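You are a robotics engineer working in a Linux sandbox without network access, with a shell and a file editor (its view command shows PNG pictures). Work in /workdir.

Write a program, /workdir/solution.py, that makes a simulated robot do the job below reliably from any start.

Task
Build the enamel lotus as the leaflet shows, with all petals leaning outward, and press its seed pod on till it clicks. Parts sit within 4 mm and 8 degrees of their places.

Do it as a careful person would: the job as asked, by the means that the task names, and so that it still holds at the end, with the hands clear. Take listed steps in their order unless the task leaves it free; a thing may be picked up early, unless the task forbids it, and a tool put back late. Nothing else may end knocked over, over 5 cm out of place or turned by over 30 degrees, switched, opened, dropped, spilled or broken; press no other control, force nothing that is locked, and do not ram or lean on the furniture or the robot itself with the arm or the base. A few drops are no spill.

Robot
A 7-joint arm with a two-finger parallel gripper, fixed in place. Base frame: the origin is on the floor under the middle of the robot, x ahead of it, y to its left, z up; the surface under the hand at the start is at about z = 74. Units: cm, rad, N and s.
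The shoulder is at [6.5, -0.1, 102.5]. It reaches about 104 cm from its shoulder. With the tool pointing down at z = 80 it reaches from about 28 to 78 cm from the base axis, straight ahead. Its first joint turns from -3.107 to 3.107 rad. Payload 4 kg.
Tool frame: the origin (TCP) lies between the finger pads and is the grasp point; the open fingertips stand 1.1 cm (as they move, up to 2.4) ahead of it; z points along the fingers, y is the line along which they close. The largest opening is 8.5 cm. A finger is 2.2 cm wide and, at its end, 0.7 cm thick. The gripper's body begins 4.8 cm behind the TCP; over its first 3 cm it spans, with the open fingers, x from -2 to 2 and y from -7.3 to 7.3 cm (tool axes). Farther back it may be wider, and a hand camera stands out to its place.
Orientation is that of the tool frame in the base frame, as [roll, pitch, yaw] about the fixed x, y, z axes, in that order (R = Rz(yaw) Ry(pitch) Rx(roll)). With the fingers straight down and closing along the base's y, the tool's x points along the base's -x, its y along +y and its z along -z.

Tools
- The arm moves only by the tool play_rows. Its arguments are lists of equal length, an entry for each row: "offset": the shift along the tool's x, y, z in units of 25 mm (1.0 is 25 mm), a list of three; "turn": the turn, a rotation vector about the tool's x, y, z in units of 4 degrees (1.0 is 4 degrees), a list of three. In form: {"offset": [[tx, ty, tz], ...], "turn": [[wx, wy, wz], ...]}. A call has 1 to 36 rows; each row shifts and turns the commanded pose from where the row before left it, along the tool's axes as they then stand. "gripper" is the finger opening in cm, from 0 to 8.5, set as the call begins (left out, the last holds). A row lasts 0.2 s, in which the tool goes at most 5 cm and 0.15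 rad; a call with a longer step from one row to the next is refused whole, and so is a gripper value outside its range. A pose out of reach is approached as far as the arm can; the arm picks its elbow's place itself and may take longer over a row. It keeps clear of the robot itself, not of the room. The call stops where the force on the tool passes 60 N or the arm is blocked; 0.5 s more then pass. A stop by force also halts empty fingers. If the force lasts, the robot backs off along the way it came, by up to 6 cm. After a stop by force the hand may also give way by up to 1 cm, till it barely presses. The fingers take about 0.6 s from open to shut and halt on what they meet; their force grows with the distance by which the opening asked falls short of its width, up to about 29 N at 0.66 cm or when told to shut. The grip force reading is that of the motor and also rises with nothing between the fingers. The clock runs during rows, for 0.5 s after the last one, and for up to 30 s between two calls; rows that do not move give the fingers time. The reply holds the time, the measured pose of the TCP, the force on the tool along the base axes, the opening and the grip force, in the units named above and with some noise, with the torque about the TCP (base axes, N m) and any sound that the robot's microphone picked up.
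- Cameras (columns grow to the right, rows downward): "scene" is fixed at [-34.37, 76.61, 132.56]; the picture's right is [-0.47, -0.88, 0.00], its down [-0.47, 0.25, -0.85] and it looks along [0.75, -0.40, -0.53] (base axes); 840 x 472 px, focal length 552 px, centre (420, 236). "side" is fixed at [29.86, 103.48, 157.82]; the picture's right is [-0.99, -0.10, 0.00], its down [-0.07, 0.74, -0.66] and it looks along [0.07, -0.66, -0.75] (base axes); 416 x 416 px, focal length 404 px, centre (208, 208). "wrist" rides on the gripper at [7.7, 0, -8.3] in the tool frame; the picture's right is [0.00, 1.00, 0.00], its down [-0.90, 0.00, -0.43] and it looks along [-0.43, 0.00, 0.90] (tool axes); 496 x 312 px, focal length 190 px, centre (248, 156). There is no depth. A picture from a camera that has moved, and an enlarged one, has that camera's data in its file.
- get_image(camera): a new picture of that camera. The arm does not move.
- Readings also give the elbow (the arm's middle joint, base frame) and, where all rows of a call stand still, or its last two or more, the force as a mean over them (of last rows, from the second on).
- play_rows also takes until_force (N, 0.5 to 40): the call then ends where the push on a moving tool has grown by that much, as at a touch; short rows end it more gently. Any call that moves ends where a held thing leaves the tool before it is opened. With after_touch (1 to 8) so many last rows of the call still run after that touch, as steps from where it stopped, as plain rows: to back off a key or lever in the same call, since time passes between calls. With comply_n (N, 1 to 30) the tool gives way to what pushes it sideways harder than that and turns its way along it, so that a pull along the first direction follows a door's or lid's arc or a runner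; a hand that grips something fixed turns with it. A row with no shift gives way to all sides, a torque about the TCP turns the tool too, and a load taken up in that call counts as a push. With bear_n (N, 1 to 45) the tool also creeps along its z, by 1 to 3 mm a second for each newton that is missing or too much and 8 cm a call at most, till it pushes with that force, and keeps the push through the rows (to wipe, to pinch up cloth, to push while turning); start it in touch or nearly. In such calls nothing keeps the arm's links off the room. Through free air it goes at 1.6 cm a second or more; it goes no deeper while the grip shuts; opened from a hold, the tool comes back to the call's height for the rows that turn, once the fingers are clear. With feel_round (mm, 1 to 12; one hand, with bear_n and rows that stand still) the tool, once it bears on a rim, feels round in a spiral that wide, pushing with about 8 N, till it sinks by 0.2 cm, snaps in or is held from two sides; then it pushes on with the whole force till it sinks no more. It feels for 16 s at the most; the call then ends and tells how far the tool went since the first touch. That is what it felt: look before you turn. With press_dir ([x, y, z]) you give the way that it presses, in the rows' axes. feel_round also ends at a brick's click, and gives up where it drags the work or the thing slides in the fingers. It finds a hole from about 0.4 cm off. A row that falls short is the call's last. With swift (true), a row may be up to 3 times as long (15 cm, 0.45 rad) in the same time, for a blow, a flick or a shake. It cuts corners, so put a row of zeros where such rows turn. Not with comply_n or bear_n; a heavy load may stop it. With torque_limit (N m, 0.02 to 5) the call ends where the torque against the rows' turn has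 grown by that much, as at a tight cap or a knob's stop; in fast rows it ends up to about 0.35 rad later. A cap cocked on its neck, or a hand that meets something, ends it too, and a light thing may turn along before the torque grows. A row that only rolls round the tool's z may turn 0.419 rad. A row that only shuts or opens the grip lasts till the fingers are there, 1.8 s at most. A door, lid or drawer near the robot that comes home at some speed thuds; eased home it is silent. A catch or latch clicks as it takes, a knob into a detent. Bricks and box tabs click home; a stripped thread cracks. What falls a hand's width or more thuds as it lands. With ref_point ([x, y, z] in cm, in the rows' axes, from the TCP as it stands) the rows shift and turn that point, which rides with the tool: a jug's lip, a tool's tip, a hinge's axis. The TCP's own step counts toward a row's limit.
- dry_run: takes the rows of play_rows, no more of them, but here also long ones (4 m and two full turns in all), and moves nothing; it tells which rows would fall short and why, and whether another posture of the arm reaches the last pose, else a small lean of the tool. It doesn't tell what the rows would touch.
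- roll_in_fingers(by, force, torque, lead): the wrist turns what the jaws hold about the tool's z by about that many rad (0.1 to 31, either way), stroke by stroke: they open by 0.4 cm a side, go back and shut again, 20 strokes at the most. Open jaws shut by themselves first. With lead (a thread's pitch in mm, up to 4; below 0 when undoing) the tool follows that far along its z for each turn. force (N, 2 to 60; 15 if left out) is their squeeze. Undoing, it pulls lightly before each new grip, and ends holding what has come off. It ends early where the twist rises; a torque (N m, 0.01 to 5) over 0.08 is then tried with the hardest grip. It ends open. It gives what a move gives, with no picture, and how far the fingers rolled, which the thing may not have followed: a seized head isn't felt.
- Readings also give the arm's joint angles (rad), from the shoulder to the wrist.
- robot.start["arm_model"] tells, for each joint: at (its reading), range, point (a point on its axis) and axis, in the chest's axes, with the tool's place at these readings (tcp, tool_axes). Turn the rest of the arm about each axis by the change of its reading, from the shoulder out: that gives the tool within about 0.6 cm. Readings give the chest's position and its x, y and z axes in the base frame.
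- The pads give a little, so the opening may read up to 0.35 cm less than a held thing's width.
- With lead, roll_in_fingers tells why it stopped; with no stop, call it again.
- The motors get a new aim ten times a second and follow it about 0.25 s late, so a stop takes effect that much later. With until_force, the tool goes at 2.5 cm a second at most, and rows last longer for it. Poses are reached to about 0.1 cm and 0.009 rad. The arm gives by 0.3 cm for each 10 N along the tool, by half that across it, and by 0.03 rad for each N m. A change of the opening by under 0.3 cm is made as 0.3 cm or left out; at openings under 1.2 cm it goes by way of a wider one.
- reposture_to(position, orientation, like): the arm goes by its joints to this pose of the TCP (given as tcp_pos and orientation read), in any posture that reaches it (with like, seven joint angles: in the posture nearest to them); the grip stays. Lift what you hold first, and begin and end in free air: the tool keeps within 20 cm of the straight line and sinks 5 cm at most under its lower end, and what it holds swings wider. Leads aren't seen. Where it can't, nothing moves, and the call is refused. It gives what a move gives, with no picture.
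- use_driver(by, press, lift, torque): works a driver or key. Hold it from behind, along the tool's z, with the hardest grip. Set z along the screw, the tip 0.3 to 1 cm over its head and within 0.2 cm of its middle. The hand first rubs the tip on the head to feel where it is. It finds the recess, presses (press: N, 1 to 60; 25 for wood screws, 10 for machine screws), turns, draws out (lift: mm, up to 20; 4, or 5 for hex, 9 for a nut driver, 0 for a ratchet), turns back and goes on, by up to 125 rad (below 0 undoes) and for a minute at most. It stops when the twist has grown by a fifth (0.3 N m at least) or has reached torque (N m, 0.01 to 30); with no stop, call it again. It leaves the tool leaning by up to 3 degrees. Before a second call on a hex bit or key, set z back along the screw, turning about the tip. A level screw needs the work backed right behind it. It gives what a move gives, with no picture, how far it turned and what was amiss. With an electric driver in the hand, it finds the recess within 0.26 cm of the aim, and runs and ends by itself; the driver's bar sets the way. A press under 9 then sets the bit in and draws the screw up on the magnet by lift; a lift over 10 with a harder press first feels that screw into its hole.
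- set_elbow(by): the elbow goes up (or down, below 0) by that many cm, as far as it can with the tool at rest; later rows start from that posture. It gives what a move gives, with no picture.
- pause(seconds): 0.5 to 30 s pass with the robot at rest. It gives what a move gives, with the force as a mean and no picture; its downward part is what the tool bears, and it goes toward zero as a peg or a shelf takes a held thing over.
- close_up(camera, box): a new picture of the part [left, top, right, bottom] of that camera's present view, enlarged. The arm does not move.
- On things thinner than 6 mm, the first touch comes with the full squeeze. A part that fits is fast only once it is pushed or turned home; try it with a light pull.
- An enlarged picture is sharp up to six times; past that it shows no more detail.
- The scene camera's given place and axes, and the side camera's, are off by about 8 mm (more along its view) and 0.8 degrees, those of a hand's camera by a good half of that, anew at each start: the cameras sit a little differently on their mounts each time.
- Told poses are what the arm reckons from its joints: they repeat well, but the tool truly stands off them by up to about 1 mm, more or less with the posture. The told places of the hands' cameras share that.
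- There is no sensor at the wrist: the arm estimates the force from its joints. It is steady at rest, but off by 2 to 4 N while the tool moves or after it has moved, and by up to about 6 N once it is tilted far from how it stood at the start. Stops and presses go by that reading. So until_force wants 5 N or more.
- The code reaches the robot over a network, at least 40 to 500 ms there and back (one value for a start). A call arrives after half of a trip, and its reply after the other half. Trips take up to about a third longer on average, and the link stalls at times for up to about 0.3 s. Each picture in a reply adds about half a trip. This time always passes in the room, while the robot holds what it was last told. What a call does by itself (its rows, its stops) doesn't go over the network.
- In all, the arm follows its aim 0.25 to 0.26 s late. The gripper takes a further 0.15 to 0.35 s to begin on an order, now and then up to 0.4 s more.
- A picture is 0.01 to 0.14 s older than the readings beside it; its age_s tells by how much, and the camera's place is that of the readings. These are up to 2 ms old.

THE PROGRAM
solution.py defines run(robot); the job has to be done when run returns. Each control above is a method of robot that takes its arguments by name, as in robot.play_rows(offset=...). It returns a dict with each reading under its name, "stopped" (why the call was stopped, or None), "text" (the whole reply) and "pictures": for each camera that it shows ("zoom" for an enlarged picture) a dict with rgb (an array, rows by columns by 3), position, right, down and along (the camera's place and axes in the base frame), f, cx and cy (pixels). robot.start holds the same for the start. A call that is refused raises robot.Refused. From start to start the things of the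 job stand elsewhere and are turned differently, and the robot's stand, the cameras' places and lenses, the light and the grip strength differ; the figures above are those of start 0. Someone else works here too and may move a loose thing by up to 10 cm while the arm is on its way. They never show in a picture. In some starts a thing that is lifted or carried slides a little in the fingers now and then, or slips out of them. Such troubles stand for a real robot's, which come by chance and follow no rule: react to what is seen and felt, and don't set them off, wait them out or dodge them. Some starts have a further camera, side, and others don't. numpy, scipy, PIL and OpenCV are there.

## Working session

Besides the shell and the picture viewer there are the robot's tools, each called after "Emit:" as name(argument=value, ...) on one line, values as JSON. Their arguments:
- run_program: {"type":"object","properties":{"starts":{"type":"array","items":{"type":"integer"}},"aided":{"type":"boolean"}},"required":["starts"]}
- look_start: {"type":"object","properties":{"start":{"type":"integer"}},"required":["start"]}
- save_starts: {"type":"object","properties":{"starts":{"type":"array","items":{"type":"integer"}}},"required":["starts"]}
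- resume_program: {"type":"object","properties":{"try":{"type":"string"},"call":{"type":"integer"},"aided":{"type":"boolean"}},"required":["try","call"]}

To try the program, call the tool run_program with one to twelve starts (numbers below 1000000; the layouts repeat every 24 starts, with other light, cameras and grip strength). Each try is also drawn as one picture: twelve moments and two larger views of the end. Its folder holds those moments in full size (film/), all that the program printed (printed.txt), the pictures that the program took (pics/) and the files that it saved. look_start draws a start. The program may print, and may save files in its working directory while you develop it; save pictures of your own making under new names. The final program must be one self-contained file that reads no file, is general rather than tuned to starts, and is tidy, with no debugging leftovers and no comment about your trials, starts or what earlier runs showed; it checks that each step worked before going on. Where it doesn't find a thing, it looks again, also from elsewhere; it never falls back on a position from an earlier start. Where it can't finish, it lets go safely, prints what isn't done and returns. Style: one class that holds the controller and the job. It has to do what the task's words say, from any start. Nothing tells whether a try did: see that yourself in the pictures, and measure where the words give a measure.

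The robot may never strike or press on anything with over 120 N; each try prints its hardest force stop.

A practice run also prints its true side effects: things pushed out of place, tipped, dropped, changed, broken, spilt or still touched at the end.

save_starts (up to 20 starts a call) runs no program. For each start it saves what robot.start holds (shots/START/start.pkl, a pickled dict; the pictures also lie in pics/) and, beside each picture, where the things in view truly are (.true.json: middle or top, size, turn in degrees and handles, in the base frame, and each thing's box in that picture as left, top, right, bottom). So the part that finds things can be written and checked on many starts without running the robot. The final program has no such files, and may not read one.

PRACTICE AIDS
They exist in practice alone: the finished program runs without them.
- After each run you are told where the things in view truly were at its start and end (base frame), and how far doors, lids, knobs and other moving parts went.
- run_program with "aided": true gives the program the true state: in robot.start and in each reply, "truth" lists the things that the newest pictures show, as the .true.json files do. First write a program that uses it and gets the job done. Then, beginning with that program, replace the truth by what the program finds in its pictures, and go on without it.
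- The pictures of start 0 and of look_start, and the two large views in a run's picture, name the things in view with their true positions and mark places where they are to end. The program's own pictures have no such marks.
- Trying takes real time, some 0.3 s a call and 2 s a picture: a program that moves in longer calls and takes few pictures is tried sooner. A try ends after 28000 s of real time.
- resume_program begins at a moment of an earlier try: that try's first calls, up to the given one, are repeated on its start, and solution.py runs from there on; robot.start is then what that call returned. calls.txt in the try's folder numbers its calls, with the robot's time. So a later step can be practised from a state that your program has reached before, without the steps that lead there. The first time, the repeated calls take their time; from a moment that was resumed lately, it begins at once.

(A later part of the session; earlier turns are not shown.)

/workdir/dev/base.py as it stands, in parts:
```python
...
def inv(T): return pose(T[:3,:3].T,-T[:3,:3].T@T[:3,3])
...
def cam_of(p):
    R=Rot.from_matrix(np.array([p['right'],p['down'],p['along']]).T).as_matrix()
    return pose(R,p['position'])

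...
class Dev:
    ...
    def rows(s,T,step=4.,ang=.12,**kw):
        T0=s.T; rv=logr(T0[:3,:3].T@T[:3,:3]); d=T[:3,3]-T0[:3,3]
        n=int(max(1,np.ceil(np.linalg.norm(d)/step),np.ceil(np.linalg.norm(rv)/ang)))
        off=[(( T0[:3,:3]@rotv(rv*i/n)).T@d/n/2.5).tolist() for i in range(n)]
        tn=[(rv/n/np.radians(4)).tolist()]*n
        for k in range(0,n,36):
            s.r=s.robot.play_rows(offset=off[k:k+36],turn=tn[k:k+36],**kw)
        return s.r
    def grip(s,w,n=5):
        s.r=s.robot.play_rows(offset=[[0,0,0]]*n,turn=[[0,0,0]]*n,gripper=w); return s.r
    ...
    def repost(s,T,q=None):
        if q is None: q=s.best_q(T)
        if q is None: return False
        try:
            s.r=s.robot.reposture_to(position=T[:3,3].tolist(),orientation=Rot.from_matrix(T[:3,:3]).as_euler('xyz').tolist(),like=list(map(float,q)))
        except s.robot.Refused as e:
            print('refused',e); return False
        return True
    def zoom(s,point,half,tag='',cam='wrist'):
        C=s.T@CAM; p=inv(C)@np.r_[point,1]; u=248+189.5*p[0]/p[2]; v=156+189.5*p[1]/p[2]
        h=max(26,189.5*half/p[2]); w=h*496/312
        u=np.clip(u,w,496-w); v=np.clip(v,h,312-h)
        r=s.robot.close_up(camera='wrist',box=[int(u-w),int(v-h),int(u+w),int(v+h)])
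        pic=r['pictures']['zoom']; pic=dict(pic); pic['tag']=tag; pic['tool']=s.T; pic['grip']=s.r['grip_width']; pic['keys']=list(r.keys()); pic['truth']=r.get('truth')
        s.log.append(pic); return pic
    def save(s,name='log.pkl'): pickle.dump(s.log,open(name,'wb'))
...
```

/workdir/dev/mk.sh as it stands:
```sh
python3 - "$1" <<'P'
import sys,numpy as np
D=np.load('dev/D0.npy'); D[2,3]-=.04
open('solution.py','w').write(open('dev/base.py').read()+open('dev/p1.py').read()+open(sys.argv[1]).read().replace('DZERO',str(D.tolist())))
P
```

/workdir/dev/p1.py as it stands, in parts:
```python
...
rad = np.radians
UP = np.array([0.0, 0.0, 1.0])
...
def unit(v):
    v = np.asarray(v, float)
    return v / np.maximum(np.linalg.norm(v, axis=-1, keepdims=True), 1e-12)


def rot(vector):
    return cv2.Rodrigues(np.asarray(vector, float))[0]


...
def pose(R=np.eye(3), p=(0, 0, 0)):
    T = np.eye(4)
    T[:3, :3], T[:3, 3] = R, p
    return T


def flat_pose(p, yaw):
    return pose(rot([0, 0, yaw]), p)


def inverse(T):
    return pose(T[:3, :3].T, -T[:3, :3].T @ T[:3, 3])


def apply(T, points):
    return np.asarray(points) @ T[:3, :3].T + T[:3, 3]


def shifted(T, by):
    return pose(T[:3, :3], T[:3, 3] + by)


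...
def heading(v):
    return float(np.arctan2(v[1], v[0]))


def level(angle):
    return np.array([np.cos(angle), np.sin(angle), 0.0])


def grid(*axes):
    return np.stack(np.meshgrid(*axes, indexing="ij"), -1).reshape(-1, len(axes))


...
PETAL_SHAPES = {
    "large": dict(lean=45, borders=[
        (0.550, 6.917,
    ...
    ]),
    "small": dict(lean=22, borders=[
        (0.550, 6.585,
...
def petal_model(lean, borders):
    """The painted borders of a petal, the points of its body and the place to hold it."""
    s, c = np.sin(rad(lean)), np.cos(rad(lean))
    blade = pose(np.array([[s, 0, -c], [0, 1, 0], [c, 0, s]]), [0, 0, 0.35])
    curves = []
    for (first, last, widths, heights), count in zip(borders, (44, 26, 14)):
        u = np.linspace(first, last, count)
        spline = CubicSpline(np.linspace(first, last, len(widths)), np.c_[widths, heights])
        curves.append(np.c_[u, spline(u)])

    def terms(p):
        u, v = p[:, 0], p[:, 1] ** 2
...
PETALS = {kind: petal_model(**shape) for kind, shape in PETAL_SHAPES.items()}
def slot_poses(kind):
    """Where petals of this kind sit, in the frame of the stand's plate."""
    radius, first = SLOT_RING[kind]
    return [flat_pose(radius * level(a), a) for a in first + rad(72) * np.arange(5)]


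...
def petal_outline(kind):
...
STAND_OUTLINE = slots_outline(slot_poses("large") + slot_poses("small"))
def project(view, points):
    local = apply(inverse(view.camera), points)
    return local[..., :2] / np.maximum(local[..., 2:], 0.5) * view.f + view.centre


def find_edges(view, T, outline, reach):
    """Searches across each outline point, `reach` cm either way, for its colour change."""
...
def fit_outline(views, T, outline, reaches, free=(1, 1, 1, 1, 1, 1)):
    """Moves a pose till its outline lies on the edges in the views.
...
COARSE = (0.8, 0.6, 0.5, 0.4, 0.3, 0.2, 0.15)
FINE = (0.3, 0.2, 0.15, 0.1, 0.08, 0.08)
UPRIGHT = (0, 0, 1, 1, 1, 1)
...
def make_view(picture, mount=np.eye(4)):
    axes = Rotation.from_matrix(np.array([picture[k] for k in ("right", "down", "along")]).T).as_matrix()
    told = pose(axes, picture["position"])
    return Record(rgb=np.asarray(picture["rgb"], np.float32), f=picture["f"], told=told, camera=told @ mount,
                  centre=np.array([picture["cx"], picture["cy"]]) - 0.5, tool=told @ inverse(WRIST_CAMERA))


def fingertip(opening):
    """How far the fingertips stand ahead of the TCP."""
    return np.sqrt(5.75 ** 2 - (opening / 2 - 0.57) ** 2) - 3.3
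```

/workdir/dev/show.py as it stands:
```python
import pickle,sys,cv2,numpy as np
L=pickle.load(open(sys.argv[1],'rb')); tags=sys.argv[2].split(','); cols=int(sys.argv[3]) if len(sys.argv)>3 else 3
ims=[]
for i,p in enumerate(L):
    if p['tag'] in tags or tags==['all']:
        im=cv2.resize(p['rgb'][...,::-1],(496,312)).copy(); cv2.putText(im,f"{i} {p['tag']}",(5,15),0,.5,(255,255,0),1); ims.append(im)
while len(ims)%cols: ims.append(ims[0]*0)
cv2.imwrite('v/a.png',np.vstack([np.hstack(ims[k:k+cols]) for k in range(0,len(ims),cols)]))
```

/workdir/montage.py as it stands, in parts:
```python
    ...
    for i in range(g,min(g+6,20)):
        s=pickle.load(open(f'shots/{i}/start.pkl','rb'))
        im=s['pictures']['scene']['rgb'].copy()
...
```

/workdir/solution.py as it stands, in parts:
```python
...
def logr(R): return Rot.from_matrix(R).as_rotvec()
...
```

```bash
cd /workdir; cat > dev/e4.py <<'E'
D0=np.array(DZERO)
def run(robot):
    d=Dev(robot); np.set_printoptions(precision=2,suppress=True,linewidth=200)
    def st(tag): print(tag,[d.r[k] for k in ('stopped','tcp_pos','contact_force','grip_width','grip_force')], [l for l in d.r['text'].split('\n') if 'sound' in l or 'click' in l])
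    def look(pt,half,tag):
        d.r=robot.pause(seconds=.6); return make_view(d.zoom(pt,half,tag),D0)
    def scene(point,half,tag,cam='scene'):
        p=robot.start['pictures'][cam]; q=inv(cam_of(p))@np.r_[point,1]; u=p['cx']+p['f']*q[0]/q[2]; v=p['cy']+p['f']*q[1]/q[2]; h=p['f']*half/q[2]
        pic=dict(robot.close_up(camera=cam,box=[int(u-h),int(v-h),int(u+h),int(v+h)])['pictures']['zoom']); pic['tag']=tag; d.log.append(pic)
    def ds(T): return f"{T[:3,3]} {Rot.from_matrix(T[:3,:3]).as_euler('xyz',degrees=True).round(1)}"
    m=PETALS['large']; ol=petal_outline('large')
    for e,p,b,flip,px,dep,sl in [([-0.09,52.687,83.134],[33.239,51.723,75.835],52,-1,0,.8,0),([-3.305,64.935,20.225],[21.611,47.649,77.181],35,-1,.2,.9,4)]:
        P=pose(Rot.from_euler('xyz',e,degrees=True).as_matrix(),p)
        b=rad(b); z=np.array([np.sin(b),0,-np.cos(b)]); x=flip*np.array([-np.cos(b),0,-np.sin(b)])
        R=np.c_[x,np.cross(z,x),z]; G=pose(R,m.waist-R@[px,0,fingertip(5.3)-dep])
        T=P@G; print(apply(T,[[-1.1,0,fingertip(5.3)],[1.1,0,fingertip(5.3)]])[:,2])
        if not d.repost(shifted(T,[0,0,15])): print('no'); continue
        d.grip(6.5); d.rows(shifted(T,-4*T[:3,2]))
        v=look(apply(P,m.middle),4.5,'pre'); P2,s=fit_outline([v],P,ol,FINE); print('pre',ds(P2),s)
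        d.rows(T,step=1.,until_force=8); st('down')
        d.grip(0,8); st('grip')
        v=look(apply(P,m.middle),4.5,'grip'); P2,s=fit_outline([v],P,ol,FINE); print('gripped',ds(P2),s, ds(G@inv(v.tool)@P2))
        d.rows(shifted(d.T,[0,0,18]),step=2.); st('lift')
        H=inv(G); v=look(apply(d.T@H,m.middle),4.5,'held'); P2,s=fit_outline([v],v.tool@H,ol,COARSE+FINE); H=inv(v.tool)@P2; print('held',ds(G@H),s)
        S=flat_pose([38.786,32.6415,81.8],.2001); SL=slot_poses('large')[sl]; slot=S@SL
        T=slot@inv(H); print(d.repost(shifted(T,[0,0,8]))); d.rows(shifted(T,[0,0,2.2]),step=2)
        for k in range(2):
            v=look(slot[:3,3]+[0,0,2],6,'over'); P2,s=fit_outline([v],v.tool@H,ol,FINE); H=inv(v.tool)@P2; S2,s2=fit_outline([v],S,STAND_OUTLINE,FINE,UPRIGHT)
            print('over',ds(G@H),round(s,2),ds(S2),round(s2,2),'rel',ds(inv(S2@SL)@P2))
            T=S2@SL@inv(H); d.rows(shifted(T,[0,0,1.7])); st('al')
        scene(slot[:3,3]+[0,0,2],6,'sc')
        for h in (1.1,.6,0.05):
            d.rows(shifted(T,[0,0,h]),step=.2,until_force=6); st('ins %.1f'%h)
            v=look(slot[:3,3]+[0,0,2],6,'in'); P2,s=fit_outline([v],v.tool@H,ol,FINE); print('  inhand',ds(G@inv(v.tool)@P2),round(s,2),'rel',ds(inv(S2@SL)@P2))
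        d.grip(6.3); st('open')
        d.rows(shifted(d.T,-4*d.T[:3,2]),step=1)
        v=look(slot[:3,3]+[0,0,2],6,'done'); P2,s=fit_outline([v],slot,ol,FINE); print('done',ds(inv(S2@SL)@P2),s)
        scene(slot[:3,3]+[0,0,2],6,'sc')
        d.rows(shifted(d.T,[0,0,10]))
    d.save()
E
sh dev/mk.sh dev/e4.py
```

```text
(no output)
```

Emit:
run_program(starts=[0], aided=true)

```text
start 0: the program ran to its end; ended at 98 s after 71 calls; force stops 0; side effects: none; picture: runs/008_start0/film.png
truly, at the start (base frame, cm): lotus stand middle [38.8, 32.6, 78.5], turned 101.0 degrees; large petal middle [11.4, 58.5, 74.8], turned -51.0 degrees; large petal middle [33.6, 54.7, 75.2], turned 83.0 degrees; large petal middle [24.3, 48.7, 76.0], turned 20.0 degrees; large petal middle [21.9, 68.0, 75.0], turned -135.0 degrees; large petal middle [27.5, 73.0, 74.5], turned -126.0 degrees; small petal middle [60.0, 13.8, 79.1], turned 46.0 degrees; small petal middle [55.2, 11.5, 75.8], turned 15.0 degrees; small petal middle [64.3, 1.0, 74.7], turned 89.0 degrees; small petal middle [59.5, 7.9, 75.6], turned 11.0 degrees; small petal middle [87.0, 9.1, 74.5], turned -133.0 degrees; seed pod middle [73.4, 21.4, 76.4], turned -140.0 degrees; large petal board middle [26.6, 56.8, 75.2], turned -60.0 degrees
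truly, at the end (base frame, cm): lotus stand middle [38.8, 32.6, 78.5], turned 101.0 degrees; large petal middle [11.3, 58.5, 74.8], turned -51.0 degrees; large petal middle [46.3, 34.2, 74.4], turned -88.0 degrees; large petal middle [42.4, 26.4, 83.7], turned -61.0 degrees; large petal middle [21.9, 68.1, 75.0], turned -137.0 degrees; large petal middle [27.5, 73.0, 74.4], turned -127.0 degrees; small petal middle [60.0, 13.8, 79.1], turned 46.0 degrees; small petal middle [55.2, 11.5, 75.8], turned 15.0 degrees; small petal middle [64.3, 1.0, 74.7], turned 89.0 degrees; small petal middle [59.5, 7.9, 75.6], turned 11.0 degrees; small petal middle [87.0, 9.1, 74.5], turned -133.0 degrees; seed pod middle [73.4, 21.4, 76.4], turned -140.0 degrees; large petal board middle [26.6, 56.8, 75.2], turned -60.0 degrees; small petal board middle [71.3, 13.1, 75.2], turned -44.0 degrees; lotus leaflet middle [75.5, 48.3, 87.3], turned -54.0 degrees
5, 2.8], 0.4, 24.6] []
ins 1.1 ["stopped in row 6: the force on the tool changed by as much as was asked; the commanded pose now lies on the row's line, as far along as the tool got", [44.6, 32.71, 87.79], [0.1, -0.8, 0.8], 0.4, 24.9] []
  inhand [-0.41 -0.81  0.2 ] [-38.8   2.6 -18.8] 0.12 rel [-0.29 -0.39  2.53] [-11.8   4.1 -10.8]
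ins 0.6 ["stopped in row 5: the force on the tool changed by as much as was asked; the commanded pose now lies on the row's line, as far along as the tool got", [44.93, 32.97, 87.7], [0.7, -1.7, 1.6], 0.4, 25.1] []
  inhand [-0.53 -0.86  0.33] [-39.9   2.9 -18.7] 0.1 rel [-0.12 -0.25  2.54] [-11.7   4.4  -9.1]
ins 0.1 ["stopped in row 5: the force on the tool changed by as much as was asked; the commanded pose now lies on the row's line, as far along as the tool got", [45.05, 33.09, 87.53], [1.0, -0.6, 2.0], 0.4, 24.9] []
  inhand [-0.58 -0.86  0.31] [-39.4   3.8 -17.8] 0.11 rel [ 0.07 -0.12  2.33] [-10.    4.4  -6.7]
open [None, [45.05, 33.08, 87.53], [0.0, -1.4, 0.8], 6.36, 0.0] []
done [ 0.08 -0.21  0.53] [0.5 0.1 1. ] 0.0
[76.22 75.12]
pre [21.56 47.7  77.19] [-3.3 65.1 20.2] 0.8511904761904762
down [None, [25.65, 49.38, 77.39], [1.5, 0.8, 1.8], 6.36, 0.0] []
grip [None, [25.7, 49.37, 77.43], [1.2, 1.2, 0.6], 5.17, 29.4] []
gripped [21.55 47.62 77.2 ] [-4.9 65.3 18.3] 0.8809523809523809 [-0.11  0.02 -0.1 ] [ 0.2  0.5 -0.4]
lift [None, [25.67, 49.3, 95.42], [1.6, 0.9, 0.7], 5.17, 28.9] []
held [-0.12  0.02 -0.1 ] [ 0.2  0.6 -0.5] 0.9047619047619048
True
over [-0.12  0.   -0.13] [ 0.2  0.6 -0.2] 0.87 [38.8  32.65 81.77] [ 0.   0.  11.4] 0.78 rel [-0.03 -0.02  2.25] [-0.1  0.1  0.3]
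al [None, [41.97, 27.14, 87.78], [2.8, 1.0, 0.7], 5.17, 28.8] []
over [-0.12 -0.   -0.13] [ 0.1  0.6 -0.2] 0.9 [38.79 32.63 81.76] [ 0.   0.  11.4] 0.76 rel [0.02 0.13 1.75] [-0.2  0.  -0.2]
al [None, [41.86, 27.2, 87.77], [3.3, 0.9, -0.2], 5.17, 28.3] []
ins 1.1 [None, [41.89, 27.18, 87.06], [1.2, 1.0, 0.4], 5.17, 29.5] []
  inhand [-0.13  0.   -0.13] [ 0.2  0.8 -0.2] 0.9 rel [-0.02  0.04  1.04] [-0.2  0.4 -0.1]
ins 0.6 [None, [41.9, 27.15, 86.72], [0.8, 1.9, 0.8], 5.17, 29.1] []
  inhand [-0.17  0.   -0.1 ] [ 0.2  1.4 -0.2] 0.87 rel [-0.    0.05  0.71] [ 0.1  0.8 -0.1]
ins 0.1 [None, [41.9, 27.12, 86.07], [2.3, 1.3, 0.7], 5.17, 29.0] []
  inhand [-0.17  0.   -0.1 ] [ 0.2  1.5 -0.2] 0.84 rel [-0.01  0.04  0.06] [ 0.1  0.7 -0. ]
open [None, [41.93, 27.1, 85.98], [2.1, 0.7, 0.6], 6.32, 0.0] []
done [0.05 0.04 0.  ] [0.1 4.6 0.3] 0.9583333333333334
```

```bash
cd /workdir; cat runs/008_start0/printed.txt; python3 dev/show.py runs/008_start0/log.pkl grip,over,sc,done 3
```

```text
[75.09 75.07]
pre [33.2  51.72 75.88] [ 0.9 53.6 83.7] 0.9761904761904762
down ["stopped in row 5: the force on the tool changed by as much as was asked; the commanded pose now lies on the row's line, as far along as the tool got", [33.74, 55.8, 77.65], [1.5, -1.4, 3.3], 6.51, 0.2] []
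grip [None, [33.88, 55.98, 78.27], [1.4, -1.6, 9.5], 1.36, 29.2] []
gripped [33.43 51.56 75.34] [-8.  50.9 84.3] 0.13095238095238096 [ 1.06 -0.07 -1.3 ] [-9.3 -1.5  0.5]
lift [None, [33.57, 55.91, 95.7], [1.1, 0.2, -0.8], 0.4, 24.6] []
held [ 0.17 -0.54 -0.45] [-23.4   3.5  -7.9] 0.10119047619047619
False
over [ 0.35 -0.53 -0.75] [-23.3   2.7  -7.3] 0.0 [38.56 32.92 81.64] [0.  0.  7.1] 0.28 rel [0.45 0.27 2.09] [-0.2 -0.7  4.4]
al [None, [44.05, 32.3, 88.11], [1.7, -0.5, 1.0], 0.4, 25.0] []
over [-0.13 -0.63 -0.14] [-33.7   2.4 -15.3] 0.08 [38.74 32.84 81.26] [ 0.  0. 11.] 0.21 rel [-0.65 -0.52  2.62] [-10.    2.6 -11.1]
al [None, [44.11, 32.33, 88.02], [-0.9, -0.5, 2.8], 0.4, 24.6] []
ins 1.1 ["stopped in row 6: the force on the tool changed by as much as was asked; the commanded pose now lies on the row's line, as far along as the tool got", [44.6, 32.71, 87.79], [0.1, -0.8, 0.8], 0.4, 24.9] []
  inhand [-0.41 -0.81  0.2 ] [-38.8   2.6 -18.8] 0.12 rel [-0.29 -0.39  2.53] [-11.8   4.1 -10.8]
ins 0.6 ["stopped in row 5: the force on the tool changed by as much as was asked; the commanded pose now lies on the row's line, as far along as the tool got", [44.93, 32.97, 87.7], [0.7, -1.7, 1.6], 0.4, 25.1] []
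  inhand [-0.53 -0.86  0.33] [-39.9   2.9 -18.7] 0.1 rel [-0.12 -0.25  2.54] [-11.7   4.4  -9.1]
ins 0.1 ["stopped in row 5: the force on the tool changed by as much as was asked; the commanded pose now lies on the row's line, as far along as the tool got", [45.05, 33.09, 87.53], [1.0, -0.6, 2.0], 0.4, 24.9] []
  inhand [-0.58 -0.86  0.31] [-39.4   3.8 -17.8] 0.11 rel [ 0.07 -0.12  2.33] [-10.    4.4  -6.7]
open [None, [45.05, 33.08, 87.53], [0.0, -1.4, 0.8], 6.36, 0.0] []
done [ 0.08 -0.21  0.53] [0.5 0.1 1. ] 0.0
[76.22 75.12]
pre [21.56 47.7  77.19] [-3.3 65.1 20.2] 0.8511904761904762
down [None, [25.65, 49.38, 77.39], [1.5, 0.8, 1.8], 6.36, 0.0] []
grip [None, [25.7, 49.37, 77.43], [1.2, 1.2, 0.6], 5.17, 29.4] []
gripped [21.55 47.62 77.2 ] [-4.9 65.3 18.3] 0.8809523809523809 [-0.11  0.02 -0.1 ] [ 0.2  0.5 -0.4]
lift [None, [25.67, 49.3, 95.42], [1.6, 0.9, 0.7], 5.17, 28.9] []
held [-0.12  0.02 -0.1 ] [ 0.2  0.6 -0.5] 0.9047619047619048
True
over [-0.12  0.   -0.13] [ 0.2  0.6 -0.2] 0.87 [38.8  32.65 81.77] [ 0.   0.  11.4] 0.78 rel [-0.03 -0.02  2.25] [-0.1  0.1  0.3]
al [None, [41.97, 27.14, 87.78], [2.8, 1.0, 0.7], 5.17, 28.8] []
over [-0.12 -0.   -0.13] [ 0.1  0.6 -0.2] 0.9 [38.79 32.63 81.76] [ 0.   0.  11.4] 0.76 rel [0.02 0.13 1.75] [-0.2  0.  -0.2]
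al [None, [41.86, 27.2, 87.77], [3.3, 0.9, -0.2], 5.17, 28.3] []
ins 1.1 [None, [41.89, 27.18, 87.06], [1.2, 1.0, 0.4], 5.17, 29.5] []
  inhand [-0.13  0.   -0.13] [ 0.2  0.8 -0.2] 0.9 rel [-0.02  0.04  1.04] [-0.2  0.4 -0.1]
ins 0.6 [None, [41.9, 27.15, 86.72], [0.8, 1.9, 0.8], 5.17, 29.1] []
  inhand [-0.17  0.   -0.1 ] [ 0.2  1.4 -0.2] 0.87 rel [-0.    0.05  0.71] [ 0.1  0.8 -0.1]
ins 0.1 [None, [41.9, 27.12, 86.07], [2.3, 1.3, 0.7], 5.17, 29.0] []
  inhand [-0.17  0.   -0.1 ] [ 0.2  1.5 -0.2] 0.84 rel [-0.01  0.04  0.06] [ 0.1  0.7 -0. ]
open [None, [41.93, 27.1, 85.98], [2.1, 0.7, 0.6], 6.32, 0.0] []
done [0.05 0.04 0.  ] [0.1 4.6 0.3] 0.9583333333333334
```

View /workdir/v/a.png

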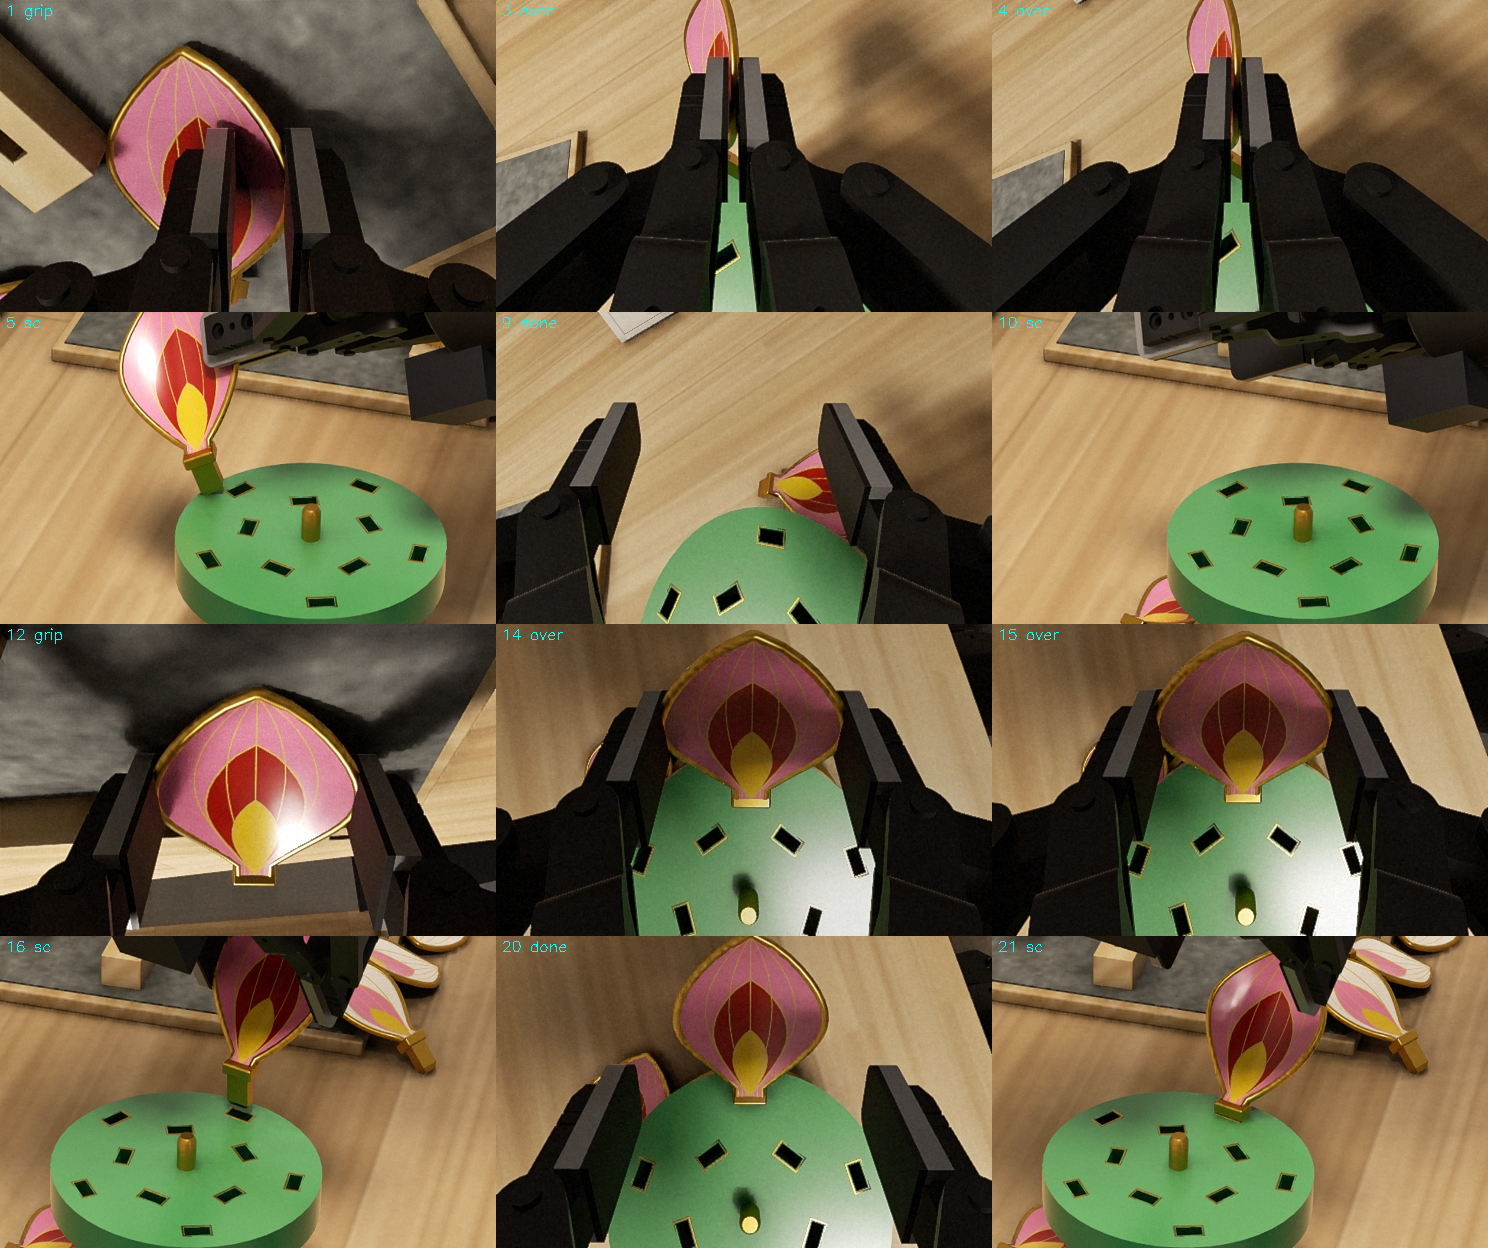

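```bash
cd /workdir
cat >> dev/p1.py <<'E'


# The pod's frame sits under its ferrule, z toward the seeds; the profile lists (z, radius).
POD_PROFILE = np.array([(0, 0), (0, 1.0), (1.2, 1.0), (2.7, 1.5), (4.2, 1.6), (4.42, 1.52), (4.5, 1.35), (4.5, 0)])
POD_EDGE = np.array([-0.5, -0.3, 1.0])


def pod_outline(eye):
    z, r = POD_PROFILE.T
    slant = unit(np.diff(POD_PROFILE, axis=0))
    distance, toward = np.hypot(*eye[:2]), heading(eye)
    rows = []

    def normal(face, radial):
        return slant[face, 0] * radial - slant[face, 1] * UP

    def hidden(p):
        ray = p + np.arange(0.4, 5, 0.3)[:, None] * unit(eye - p)
        return (np.hypot(ray[:, 0], ray[:, 1]) < np.interp(ray[:, 2], z[1:-1], r[1:-1], 0, 0) - 0.04).any()

    for face in (1, 2, 3):
        cosine = (r[face] + slant[face, 1] / slant[face, 0] * (eye[2] - z[face])) / max(distance, 1e-6)
        for side in (1, -1) if abs(cosine) < 0.97 else ():
            radial = level(toward + side * np.arccos(cosine))
            for t in np.linspace(0.1, 0.9, 8):
                height, radius = POD_PROFILE[face] + t * (POD_PROFILE[face + 1] - POD_PROFILE[face])
                along = slant[face, 1] * radial + slant[face, 0] * UP
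                rows.append((radius * radial + height * UP, along, normal(face, radial), POD_EDGE))
    for angle in toward + rad(np.arange(5, 360, 10)):
        radial, along = level(angle), level(angle + np.pi / 2)
        for ring in range(1, len(z) - 1):
            p = r[ring] * radial + z[ring] * UP
            below, above = (normal(face, radial) @ unit(eye - p) for face in (ring - 1, ring))
            if ring == 2:
                if min(below, above) > 0.3:
                    rows.append((p, along, UP, np.array([0.0, 1.0, -1.0])))
            elif below * above < 0:
                out = abs(above) * normal(ring - 1, radial) + abs(below) * normal(ring, radial)
                rows.append((p, along, unit(out), POD_EDGE))
    return [np.array(column) for column in zip(*[row for row in rows if not hidden(row[0])])]
E
cat > dev/fitpod.py <<'E'
import pickle; exec(open('dev/p1.py').read())
np.set_printoptions(precision=3,suppress=True,linewidth=200)
L=pickle.load(open('runs/005_start0/log.pkl','rb')); D=np.load('dev/D0.npy'); D[2,3]-=.04
V=[make_view(p,D) for p in L if p['tag']=='pod']
best=None
for yaw in range(0,360,30):
    R=rot([0,0,rad(yaw)])@rot([0,rad(78),0]); T=pose(R,np.array([73.4,21.4,76.4])-2.3*R[:,2])
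    T,s=fit_outline(V,T,pod_outline,COARSE+FINE)
    if best is None or s>best[0]: best=(s,T)
T=best[1]
for it in range(8):
    T,s=fit_outline(V,T,pod_outline,FINE)
    A=[];b=[]
    for v in V:
        e=find_edges(v,T,pod_outline,.15); 
        for p,n,m,w in zip(e.points[e.found],e.normals[e.found],e.miss[e.found],e.world[e.found]):
            radial=unit([p[0],p[1],0]); g=lambda d:(project(v,w+.01*T[:3,:3]@d)-project(v,w))@n/.01
            k=np.interp(p[2],POD_PROFILE[1:-1,0],np.arange(6)); wt=np.maximum(0,1-abs(np.arange(6)-k))
            A.append(np.r_[wt*g(UP),wt*g(radial)]); b.append(m)
    A=np.array(A); b=np.array(b); w=1/(1+(b/1.5)**2); reg=np.diag([1e6]+[300]*11)
    d=np.linalg.solve(A.T*w@A+reg,A.T*w@b); POD_PROFILE[1:-1,0]+=d[:6]; POD_PROFILE[1:-1,1]+=d[6:]; POD_PROFILE[-1,0]=POD_PROFILE[-2,0]
    print(round(s,2),np.median(abs(b)).round(2),POD_PROFILE[1:-1].ravel())
print(T,apply(T,[0,0,2.3]),np.degrees(np.arccos(T[2,2])))
ims=[]
for v in V:
    im=v.rgb[...,::-1].astype('u1').copy(); e=find_edges(v,T,pod_outline,.1)
    for q in project(v,e.world): cv2.circle(im,tuple(q.round().astype(int)),1,(255,255,0),-1)
    ims.append(im[:,100:420])
cv2.imwrite('v/a.png',np.vstack([np.hstack(ims[:3]),np.hstack(ims[3:])]))
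E
python3 dev/fitpod.py
cat > dev/e5.py <<'E'
def run(robot):
    d=Dev(robot); np.set_printoptions(precision=3,suppress=True,linewidth=200)
    T=pose(rot([0,0,.5])@np.diag([1,-1,-1.])@rot([0,.3,0]),[42,27,95]); d.repost(T); cmd=T.copy()
    def err(tag): print(tag,d.T[:3,3]-cmd[:3,3],np.degrees(logr(d.T[:3,:3]@cmd[:3,:3].T)).round(2),d.r['contact_force'])
    err('repost'); d.r=robot.pause(seconds=1); err('pause'); d.r=robot.pause(seconds=2); err('pause')
    rng=np.random.default_rng(0)
    for k,v in enumerate([(0,0,0),(0,0,-4),(0,0,-.5),(0,0,-.5),(.05,0,0),(.05,0,0),(0,.1,0),(0,-.1,0),(0,0,-.5),(0,0,-.5),(0,0,-.5),(0,0,2),(0,0,-.5),(0,0,-.5),(3,0,0),(0,0,-.5),(0,3,0),(0,0,-.5),(0,0,0)]):
        n=3; o=cmd[:3,:3].T@np.array(v)/n/2.5; d.r=robot.play_rows(offset=[o.tolist()]*n,turn=[[0,0,0]]*n); cmd[:3,3]+=v; err(v)
        if k%3==0: d.r=robot.pause(seconds=1); err('   pause')
E
sh dev/mk.sh dev/e5.py
```

```text
0.49 1.69 [0.    1.013 1.21  1.008 2.663 1.542 4.24  1.583 4.392 1.542 4.513 1.373]
0.62 1.14 [-0.     1.025  1.22   1.013  2.631  1.556  4.249  1.576  4.394  1.542  4.53   1.316]
0.67 0.96 [-0.     1.038  1.228  1.021  2.624  1.561  4.252  1.575  4.395  1.542  4.556  1.223]
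0.69 0.81 [-0.     1.049  1.235  1.028  2.624  1.563  4.255  1.574  4.387  1.547  4.569  1.188]
0.71 0.73 [-0.     1.06   1.241  1.035  2.629  1.564  4.254  1.573  4.387  1.548  4.574  1.163]
0.74 0.74 [-0.001  1.072  1.246  1.042  2.637  1.566  4.262  1.572  4.388  1.547  4.577  1.151]
0.79 0.72 [-0.001  1.082  1.251  1.049  2.643  1.568  4.267  1.571  4.391  1.544  4.571  1.156]
0.79 0.61 [-0.001  1.088  1.256  1.053  2.645  1.569  4.261  1.57   4.395  1.543  4.566  1.167]
[[ 0.056 -0.972 -0.227 73.85 ]
 [ 0.209 -0.211  0.955 19.383]
 [-0.976 -0.101  0.191 75.956]
 [ 0.     0.     0.     1.   ]] [73.328 21.579 76.396] 78.96396835948819
```

View /workdir/v/a.png

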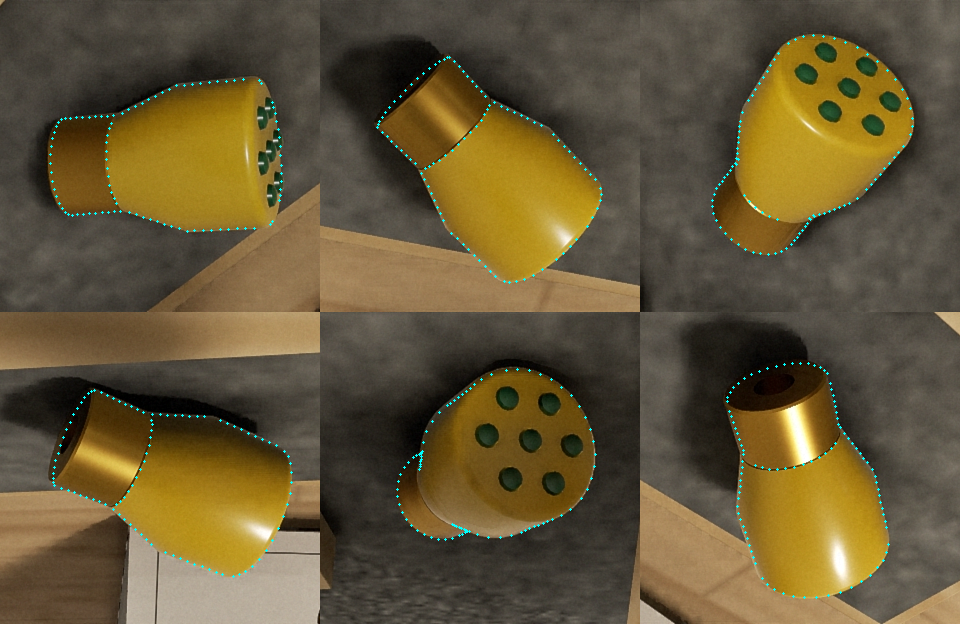

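Emit:
run_program(starts=[0], aided=true)

```text
start 0: the program ran to its end; ended at 46 s after 29 calls; force stops 0; side effects: none; picture: runs/009_start0/film.png
truly, at the start (base frame, cm): lotus stand middle [38.8, 32.6, 78.5], turned 101.0 degrees; large petal middle [11.4, 58.5, 74.8], turned -51.0 degrees; large petal middle [33.6, 54.7, 75.2], turned 83.0 degrees; large petal middle [24.3, 48.7, 76.0], turned 20.0 degrees; large petal middle [21.9, 68.0, 75.0], turned -135.0 degrees; large petal middle [27.5, 73.0, 74.5], turned -126.0 degrees; small petal middle [60.0, 13.8, 79.1], turned 46.0 degrees; small petal middle [55.2, 11.5, 75.8], turned 15.0 degrees; small petal middle [64.3, 1.0, 74.7], turned 89.0 degrees; small petal middle [59.5, 7.9, 75.6], turned 11.0 degrees; small petal middle [87.0, 9.1, 74.5], turned -133.0 degrees; seed pod middle [73.4, 21.4, 76.4], turned -140.0 degrees; large petal board middle [26.6, 56.8, 75.2], turned -60.0 degrees
truly, at the end (base frame, cm): lotus stand middle [38.8, 32.6, 78.5], turned 101.0 degrees; large petal middle [11.4, 58.5, 74.8], turned -51.0 degrees; large petal middle [33.6, 54.7, 75.2], turned 83.0 degrees; large petal middle [24.3, 48.7, 76.0], turned 20.0 degrees; large petal middle [21.9, 68.0, 75.0], turned -135.0 degrees; large petal middle [27.5, 73.0, 74.5], turned -126.0 degrees; small petal middle [60.0, 13.8, 79.1], turned 46.0 degrees; small petal middle [55.2, 11.5, 75.8], turned 15.0 degrees; small petal middle [64.3, 1.0, 74.7], turned 89.0 degrees; small petal middle [59.5, 7.9, 75.6], turned 11.0 degrees; small petal middle [87.0, 9.1, 74.5], turned -133.0 degrees; seed pod middle [73.4, 21.4, 76.4], turned -140.0 degrees; small petal board middle [71.3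, 13.1, 75.2], turned -44.0 degrees; lotus leaflet middle [75.5, 48.3, 87.3], turned -54.0 degrees; large petal board middle [26.6, 56.8, 75.2], turned -60.0 degrees
repost [ 0.02 -0.01 -0.05] [-0.17 -0.09  0.11] [0.4, 0.0, 0.7]
pause [ 0.02  0.   -0.03] [-0.17 -0.09  0.11] [0.4, 0.0, 0.7]
pause [ 0.02  0.   -0.04] [-0.17 -0.09  0.11] [0.4, 0.0, 0.7]
(0, 0, 0) [ 0.02  0.   -0.03] [-0.17 -0.09  0.11] [0.4, -0.1, 0.7]
   pause [ 0.02  0.   -0.04] [-0.17 -0.09  0.11] [0.4, 0.0, 0.8]
(0, 0, -4) [ 0.   -0.01 -0.01] [-0.27 -0.15  0.08] [0.8, 0.2, 1.4]
(0, 0, -0.5) [ 0.03  0.02 -0.01] [-0.27 -0.15  0.08] [0.7, -0.2, 1.4]
(0, 0, -0.5) [ 0.01  0.   -0.02] [-0.27 -0.15  0.08] [0.9, -1.1, 0.9]
   pause [0.02 0.01 0.02] [-0.17 -0.09  0.11] [1.0, -1.0, 0.9]
(0.05, 0, 0) [-0.03  0.01  0.01] [-0.17 -0.09  0.11] [1.0, -1.0, 1.0]
(0.05, 0, 0) [ 0.04 -0.03  0.03] [-0.17 -0.09  0.11] [0.5, -0.7, 0.3]
(0, 0.1, 0) [-0.03 -0.01  0.02] [-0.27 -0.15  0.08] [0.7, -1.3, 0.1]
   pause [-0.03 -0.01  0.02] [-0.17 -0.09  0.11] [0.7, -1.3, 0.1]
(0, -0.1, 0) [-0.01 -0.04  0.01] [-0.17 -0.09  0.11] [0.8, -0.7, 0.0]
(0, 0, -0.5) [ 0.01 -0.03 -0.01] [-0.27 -0.15  0.08] [1.5, -0.5, 1.0]
(0, 0, -0.5) [ 0.05 -0.02  0.  ] [-0.27 -0.15  0.08] [1.4, 0.0, 1.4]
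   pause [ 0.05 -0.02  0.02] [-0.17 -0.09  0.11] [1.4, 0.0, 1.4]
(0, 0, -0.5) [-0.02 -0.04  0.  ] [-0.27 -0.15  0.08] [1.1, -0.5, 1.1]
(0, 0, 2) [-0.01  0.02  0.06] [-0.12 -0.19  0.11] [-0.3, -1.1, -1.3]
(0, 0, -0.5) [-0.02 -0.01 -0.04] [-0.22 -0.12  0.04] [-0.3, -0.2, 0.6]
   pause [-0.01  0.   -0.01] [-0.17 -0.09  0.05] [-0.3, -0.2, 0.6]
(0, 0, -0.5) [-0.03  0.    0.06] [-0.22 -0.12  0.04] [-0.8, -0.5, 0.6]
(3, 0, 0) [0.05 0.01 0.04] [-0.17 -0.09  0.05] [-0.2, -1.5, -0.2]
(0, 0, -0.5) [ 0.    0.   -0.01] [-0.17 -0.09  0.05] [0.4, -1.3, 1.3]
   pause [0.   0.01 0.02] [-0.17 -0.09  0.05] [0.5, -1.3, 1.3]
(0, 3, 0) [ 0.01 -0.05 -0.07] [-0.22 -0.12  0.15] [0.0, -1.4, -0.1]
(0, 0, -0.5) [-0.08  0.03  0.07] [-0.17 -0.09  0.05] [0.7, -0.6, 1.3]
(0, 0, 0) [-0.07  0.04  0.07] [-0.17 -0.09  0.05] [0.7, -0.6, 1.3]
   pause [-0.07  0.04  0.07] [-0.17 -0.09  0.05] [0.7, -0.7, 1.2]
```

```bash
cd /workdir
python3 - <<'E'
s=open('dev/p1.py').read()
s=s.replace("POD_PROFILE = np.array([(0, 0), (0, 1.0), (1.2, 1.0), (2.7, 1.5), (4.2, 1.6), (4.42, 1.52), (4.5, 1.35), (4.5, 0)])","POD_PROFILE = np.array([(0, 0), (0, 1.09), (1.26, 1.06), (2.65, 1.57), (4.26, 1.57), (4.42, 1.52), (4.56, 1.2), (4.56, 0)])")
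s=s.replace('lean=45,','lean=47.4,').replace('lean=22,','lean=24.0,')
s=s.replace("[c, 0, s]]), [0, 0, 0.35])","[c, 0, s]]), [0.01, 0, 0.35])")
open('dev/p1.py','w').write(s)
E
cat > dev/p2.py <<'E'


# ---------------------------------------------------------------- the hand's shape

def hand_boxes(opening, shut=None):
    """Boxes (frame, half sizes) round the hand, in the tool frame, as it closes to `shut`."""
    shut = opening if shut is None else shut
    inner, outer = shut / 2, opening / 2
    tip, back = fingertip(shut), fingertip(opening)
    boxes = []

    def box(x, y, z):
        low, high = np.sort([x, y, z], axis=1).T
        boxes.append((pose(p=(low + high) / 2), (high - low) / 2))

    def link(a, b, half_width):
        along = unit([0, *np.subtract(b, a)])
        frame = pose(np.c_[[1, 0, 0], np.cross(along, [1, 0, 0]), along], [0, *np.add(a, b) / 2])
        boxes.append((frame, np.array([half_width, 0.65, np.linalg.norm(np.subtract(b, a)) / 2 + 0.5])))

    for s in (1, -1):
        box((-1.1, 1.1), (s * inner, s * (outer + 0.72)), (back - 3.75, tip))
    for s in (1, -1):
        box((-0.8, 0.8), (s * (outer + 0.6), s * (outer + 1.35)), (back - 3.75, tip - 0.65))
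        box((-1.45, 1.45), (s * (inner + 0.1), s * (outer + 1.6)), (back - 5.3, tip - 3.6))
        link((s * (outer + 2.7), back - 5.0), (s * (5.8 + 0.1 * opening), -6.6 - 0.28 * opening), 1.5)
        link((s * (outer + 0.8), back - 4.6), (s * 1.3, -7.7), 1.95)
    box((-1.9, 1.9), (-4.3, 4.3), (-10.5, -5.0))
    box((-3.9, 3.9), (-3.9, 3.9), (-33, -10.3))
    box((-5.5, -3), (-1.8, 1.8), (-12.4, -8.5))
    box((3.5, 10.4), (-1.6, 1.6), (-13, -8.3))
    box((3, 8.2), (-4.6, 4.6), (-17.2, -13.8))
    frames, halves = (np.array(column) for column in zip(*boxes))
    corners = np.vstack([apply(f, grid(*[(-1, 1)] * 3) * h) for f, h in boxes])
    return Record(axes=frames[:, :3, :3], centres=frames[:, None, :3, 3], halves=halves[:, None], corners=corners)


def box_distances(hand, points):
    """Distance of each point (tool frame) from each of the hand's boxes; below 0 inside."""
    beyond = np.abs((points - hand.centres) @ hand.axes) - hand.halves
    return np.linalg.norm(np.maximum(beyond, 0), axis=2) + np.minimum(beyond.max(2), 0)
E
cat > dev/t1.py <<'E'
exec(open('dev/p1.py').read()+open('dev/p2.py').read())
np.set_printoptions(precision=2,suppress=True,linewidth=200)
for k in PETALS: print(k,PETALS[k].waist,PETALS[k].width,PETALS[k].body.max(0),len(PETALS[k].body))
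lean=pose(rot([0,rad(1.8),0]))
plate=grid(np.arange(-6,6,.3),np.arange(-6,6,.3),[0]); plate=plate[np.hypot(*plate.T[:2])<5.8]
for kind in ('large','small'):
    m=PETALS[kind]; sl=slot_poses(kind)
    pts=[apply(s@lean,m.body) for s in sl[1:]]+[plate]
    if kind=='small': pts+=[apply(s@lean,PETALS['large'].body) for s in slot_poses('large')]
    pts=np.vstack(pts); hand=hand_boxes(m.width+.5,m.width-.1)
    print(kind,'petal-petal',[round(cKDTree(pts[pts[:,2]>.1]).query(apply(shifted(sl[0],[0,0,h]),m.body))[0].min(),2) for h in (0,1,2,3,4)])
    for flip in (1,-1):
      for dep in (.5,.9):
        out=[]
        for b in range(-70,81,10):
            b=rad(b); z=np.array([np.sin(b),0,-np.cos(b)]); x=flip*np.array([-np.cos(b),0,-np.sin(b)]); R=np.c_[x,np.cross(z,x),z]
            c=[]
            for px in (-.6,0,.6):
                G=pose(R,m.waist-R@[px,0,fingertip(m.width)-dep])
                c.append(min(box_distances(hand,apply(inverse(shifted(sl[0]@G,[0,0,h])),pts)).min() for h in (0,1,2))-.1)
            out.append(max(c))
        print(' ',flip,dep,np.array(out))
print('  beta    ',np.arange(-70,81,10))
pts=np.vstack([apply(s@lean,PETALS['small'].body) for s in slot_poses('small')])
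for b in (0,10,20,30):
  print('pod',b,np.array([min(box_distances(hand_boxes(4,3.1),apply(inverse(shifted(pose(rot([0,0,rad(a)])@rot([0,rad(b),0])@np.diag([1,-1,-1.]),[0,0,3.5])@pose(p=[0,0,-1.6]),[0,0,h])),pts)).min() for h in (0,1,2,3))-.1 for a in range(0,72,9)]))
import pickle,json
ims=[]
for i in range(20):
    s=pickle.load(open(f'shots/{i}/start.pkl','rb')); v=make_view(s['pictures']['scene'])
    P=grid(np.arange(150,-40,-.8),np.arange(130,-90,-.8),[74]).reshape(238,275,3); u=project(v,P).astype('f4'); im=cv2.remap(v.rgb,u[...,0],u[...,1],cv2.INTER_LINEAR).astype('u1')
    cv2.circle(im,(int(130/.8),int(144/.8)),int(80/.8),(255,0,0),1); cv2.putText(im,str(i),(5,15),0,.5,(255,0,0)); ims.append(im)
cv2.imwrite('v/a.png',np.vstack([np.hstack(ims[k:k+5]) for k in range(0,20,5)])[...,::-1])
E
python3 dev/t1.py
```

```text
large [2.58 0.   3.18] 5.309729187544529 [5.07 2.65 4.97] 288
small [1.31 0.   3.75] 4.2153174016853 [2.43 2.11 6.39] 239
large petal-petal [np.float64(3.8), np.float64(3.9), np.float64(4.16), np.float64(4.56), np.float64(4.94)]
  1 0.5 [ 2.87  2.8   2.79  2.77  2.77  2.79  2.78  2.76  2.73  2.68  2.5   1.53  0.22  0.19 -1.26 -1.7 ]
  1 0.9 [ 2.58  2.52  2.44  2.57  2.62  2.63  2.57  2.55  2.57  2.57  2.18  1.46  0.22 -0.21 -1.66 -1.7 ]
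  -1 0.5 [ 2.87  2.8   2.79  2.77  2.77  2.79  2.78  2.76  2.73  2.68  2.5   2.16  1.9   1.68  0.28 -1.23]
  -1 0.9 [ 2.58  2.52  2.44  2.57  2.62  2.63  2.57  2.55  2.57  2.57  2.18  1.83  1.56  1.36  0.28 -1.23]
small petal-petal [np.float64(1.26), np.float64(1.42), np.float64(1.73), np.float64(2.15), np.float64(2.59)]
  1 0.5 [-0.36  0.14  0.11  0.1   0.08  0.07  0.14  0.2   0.2   0.18  0.01 -0.15 -1.33 -1.7  -1.7  -1.88]
  1 0.9 [-0.57 -0.06 -0.07 -0.02 -0.07  0.01  0.14  0.2   0.2   0.18  0.01 -0.21 -1.7  -1.7  -1.7  -2.06]
  -1 0.5 [-0.36  0.14  0.11  0.1   0.08  0.07  0.14  0.2   0.2   0.18  0.01 -0.15 -0.19 -0.3  -1.09 -1.88]
  -1 0.9 [-0.57 -0.06 -0.07 -0.02 -0.07  0.01  0.14  0.2   0.2   0.18  0.01 -0.21 -0.33 -0.52 -0.95 -2.06]
  beta     [-70 -60 -50 -40 -30 -20 -10   0  10  20  30  40  50  60  70  80]
pod 0 [0.78 0.76 0.77 0.76 0.78 0.76 0.77 0.76]
pod 10 [0.88 0.88 0.75 0.54 0.52 0.54 0.75 0.88]
pod 20 [0.6  0.48 0.22 0.21 0.32 0.21 0.22 0.48]
pod 30 [ 0.06 -0.06 -0.17 -0.04  0.21 -0.04 -0.17 -0.06]
```

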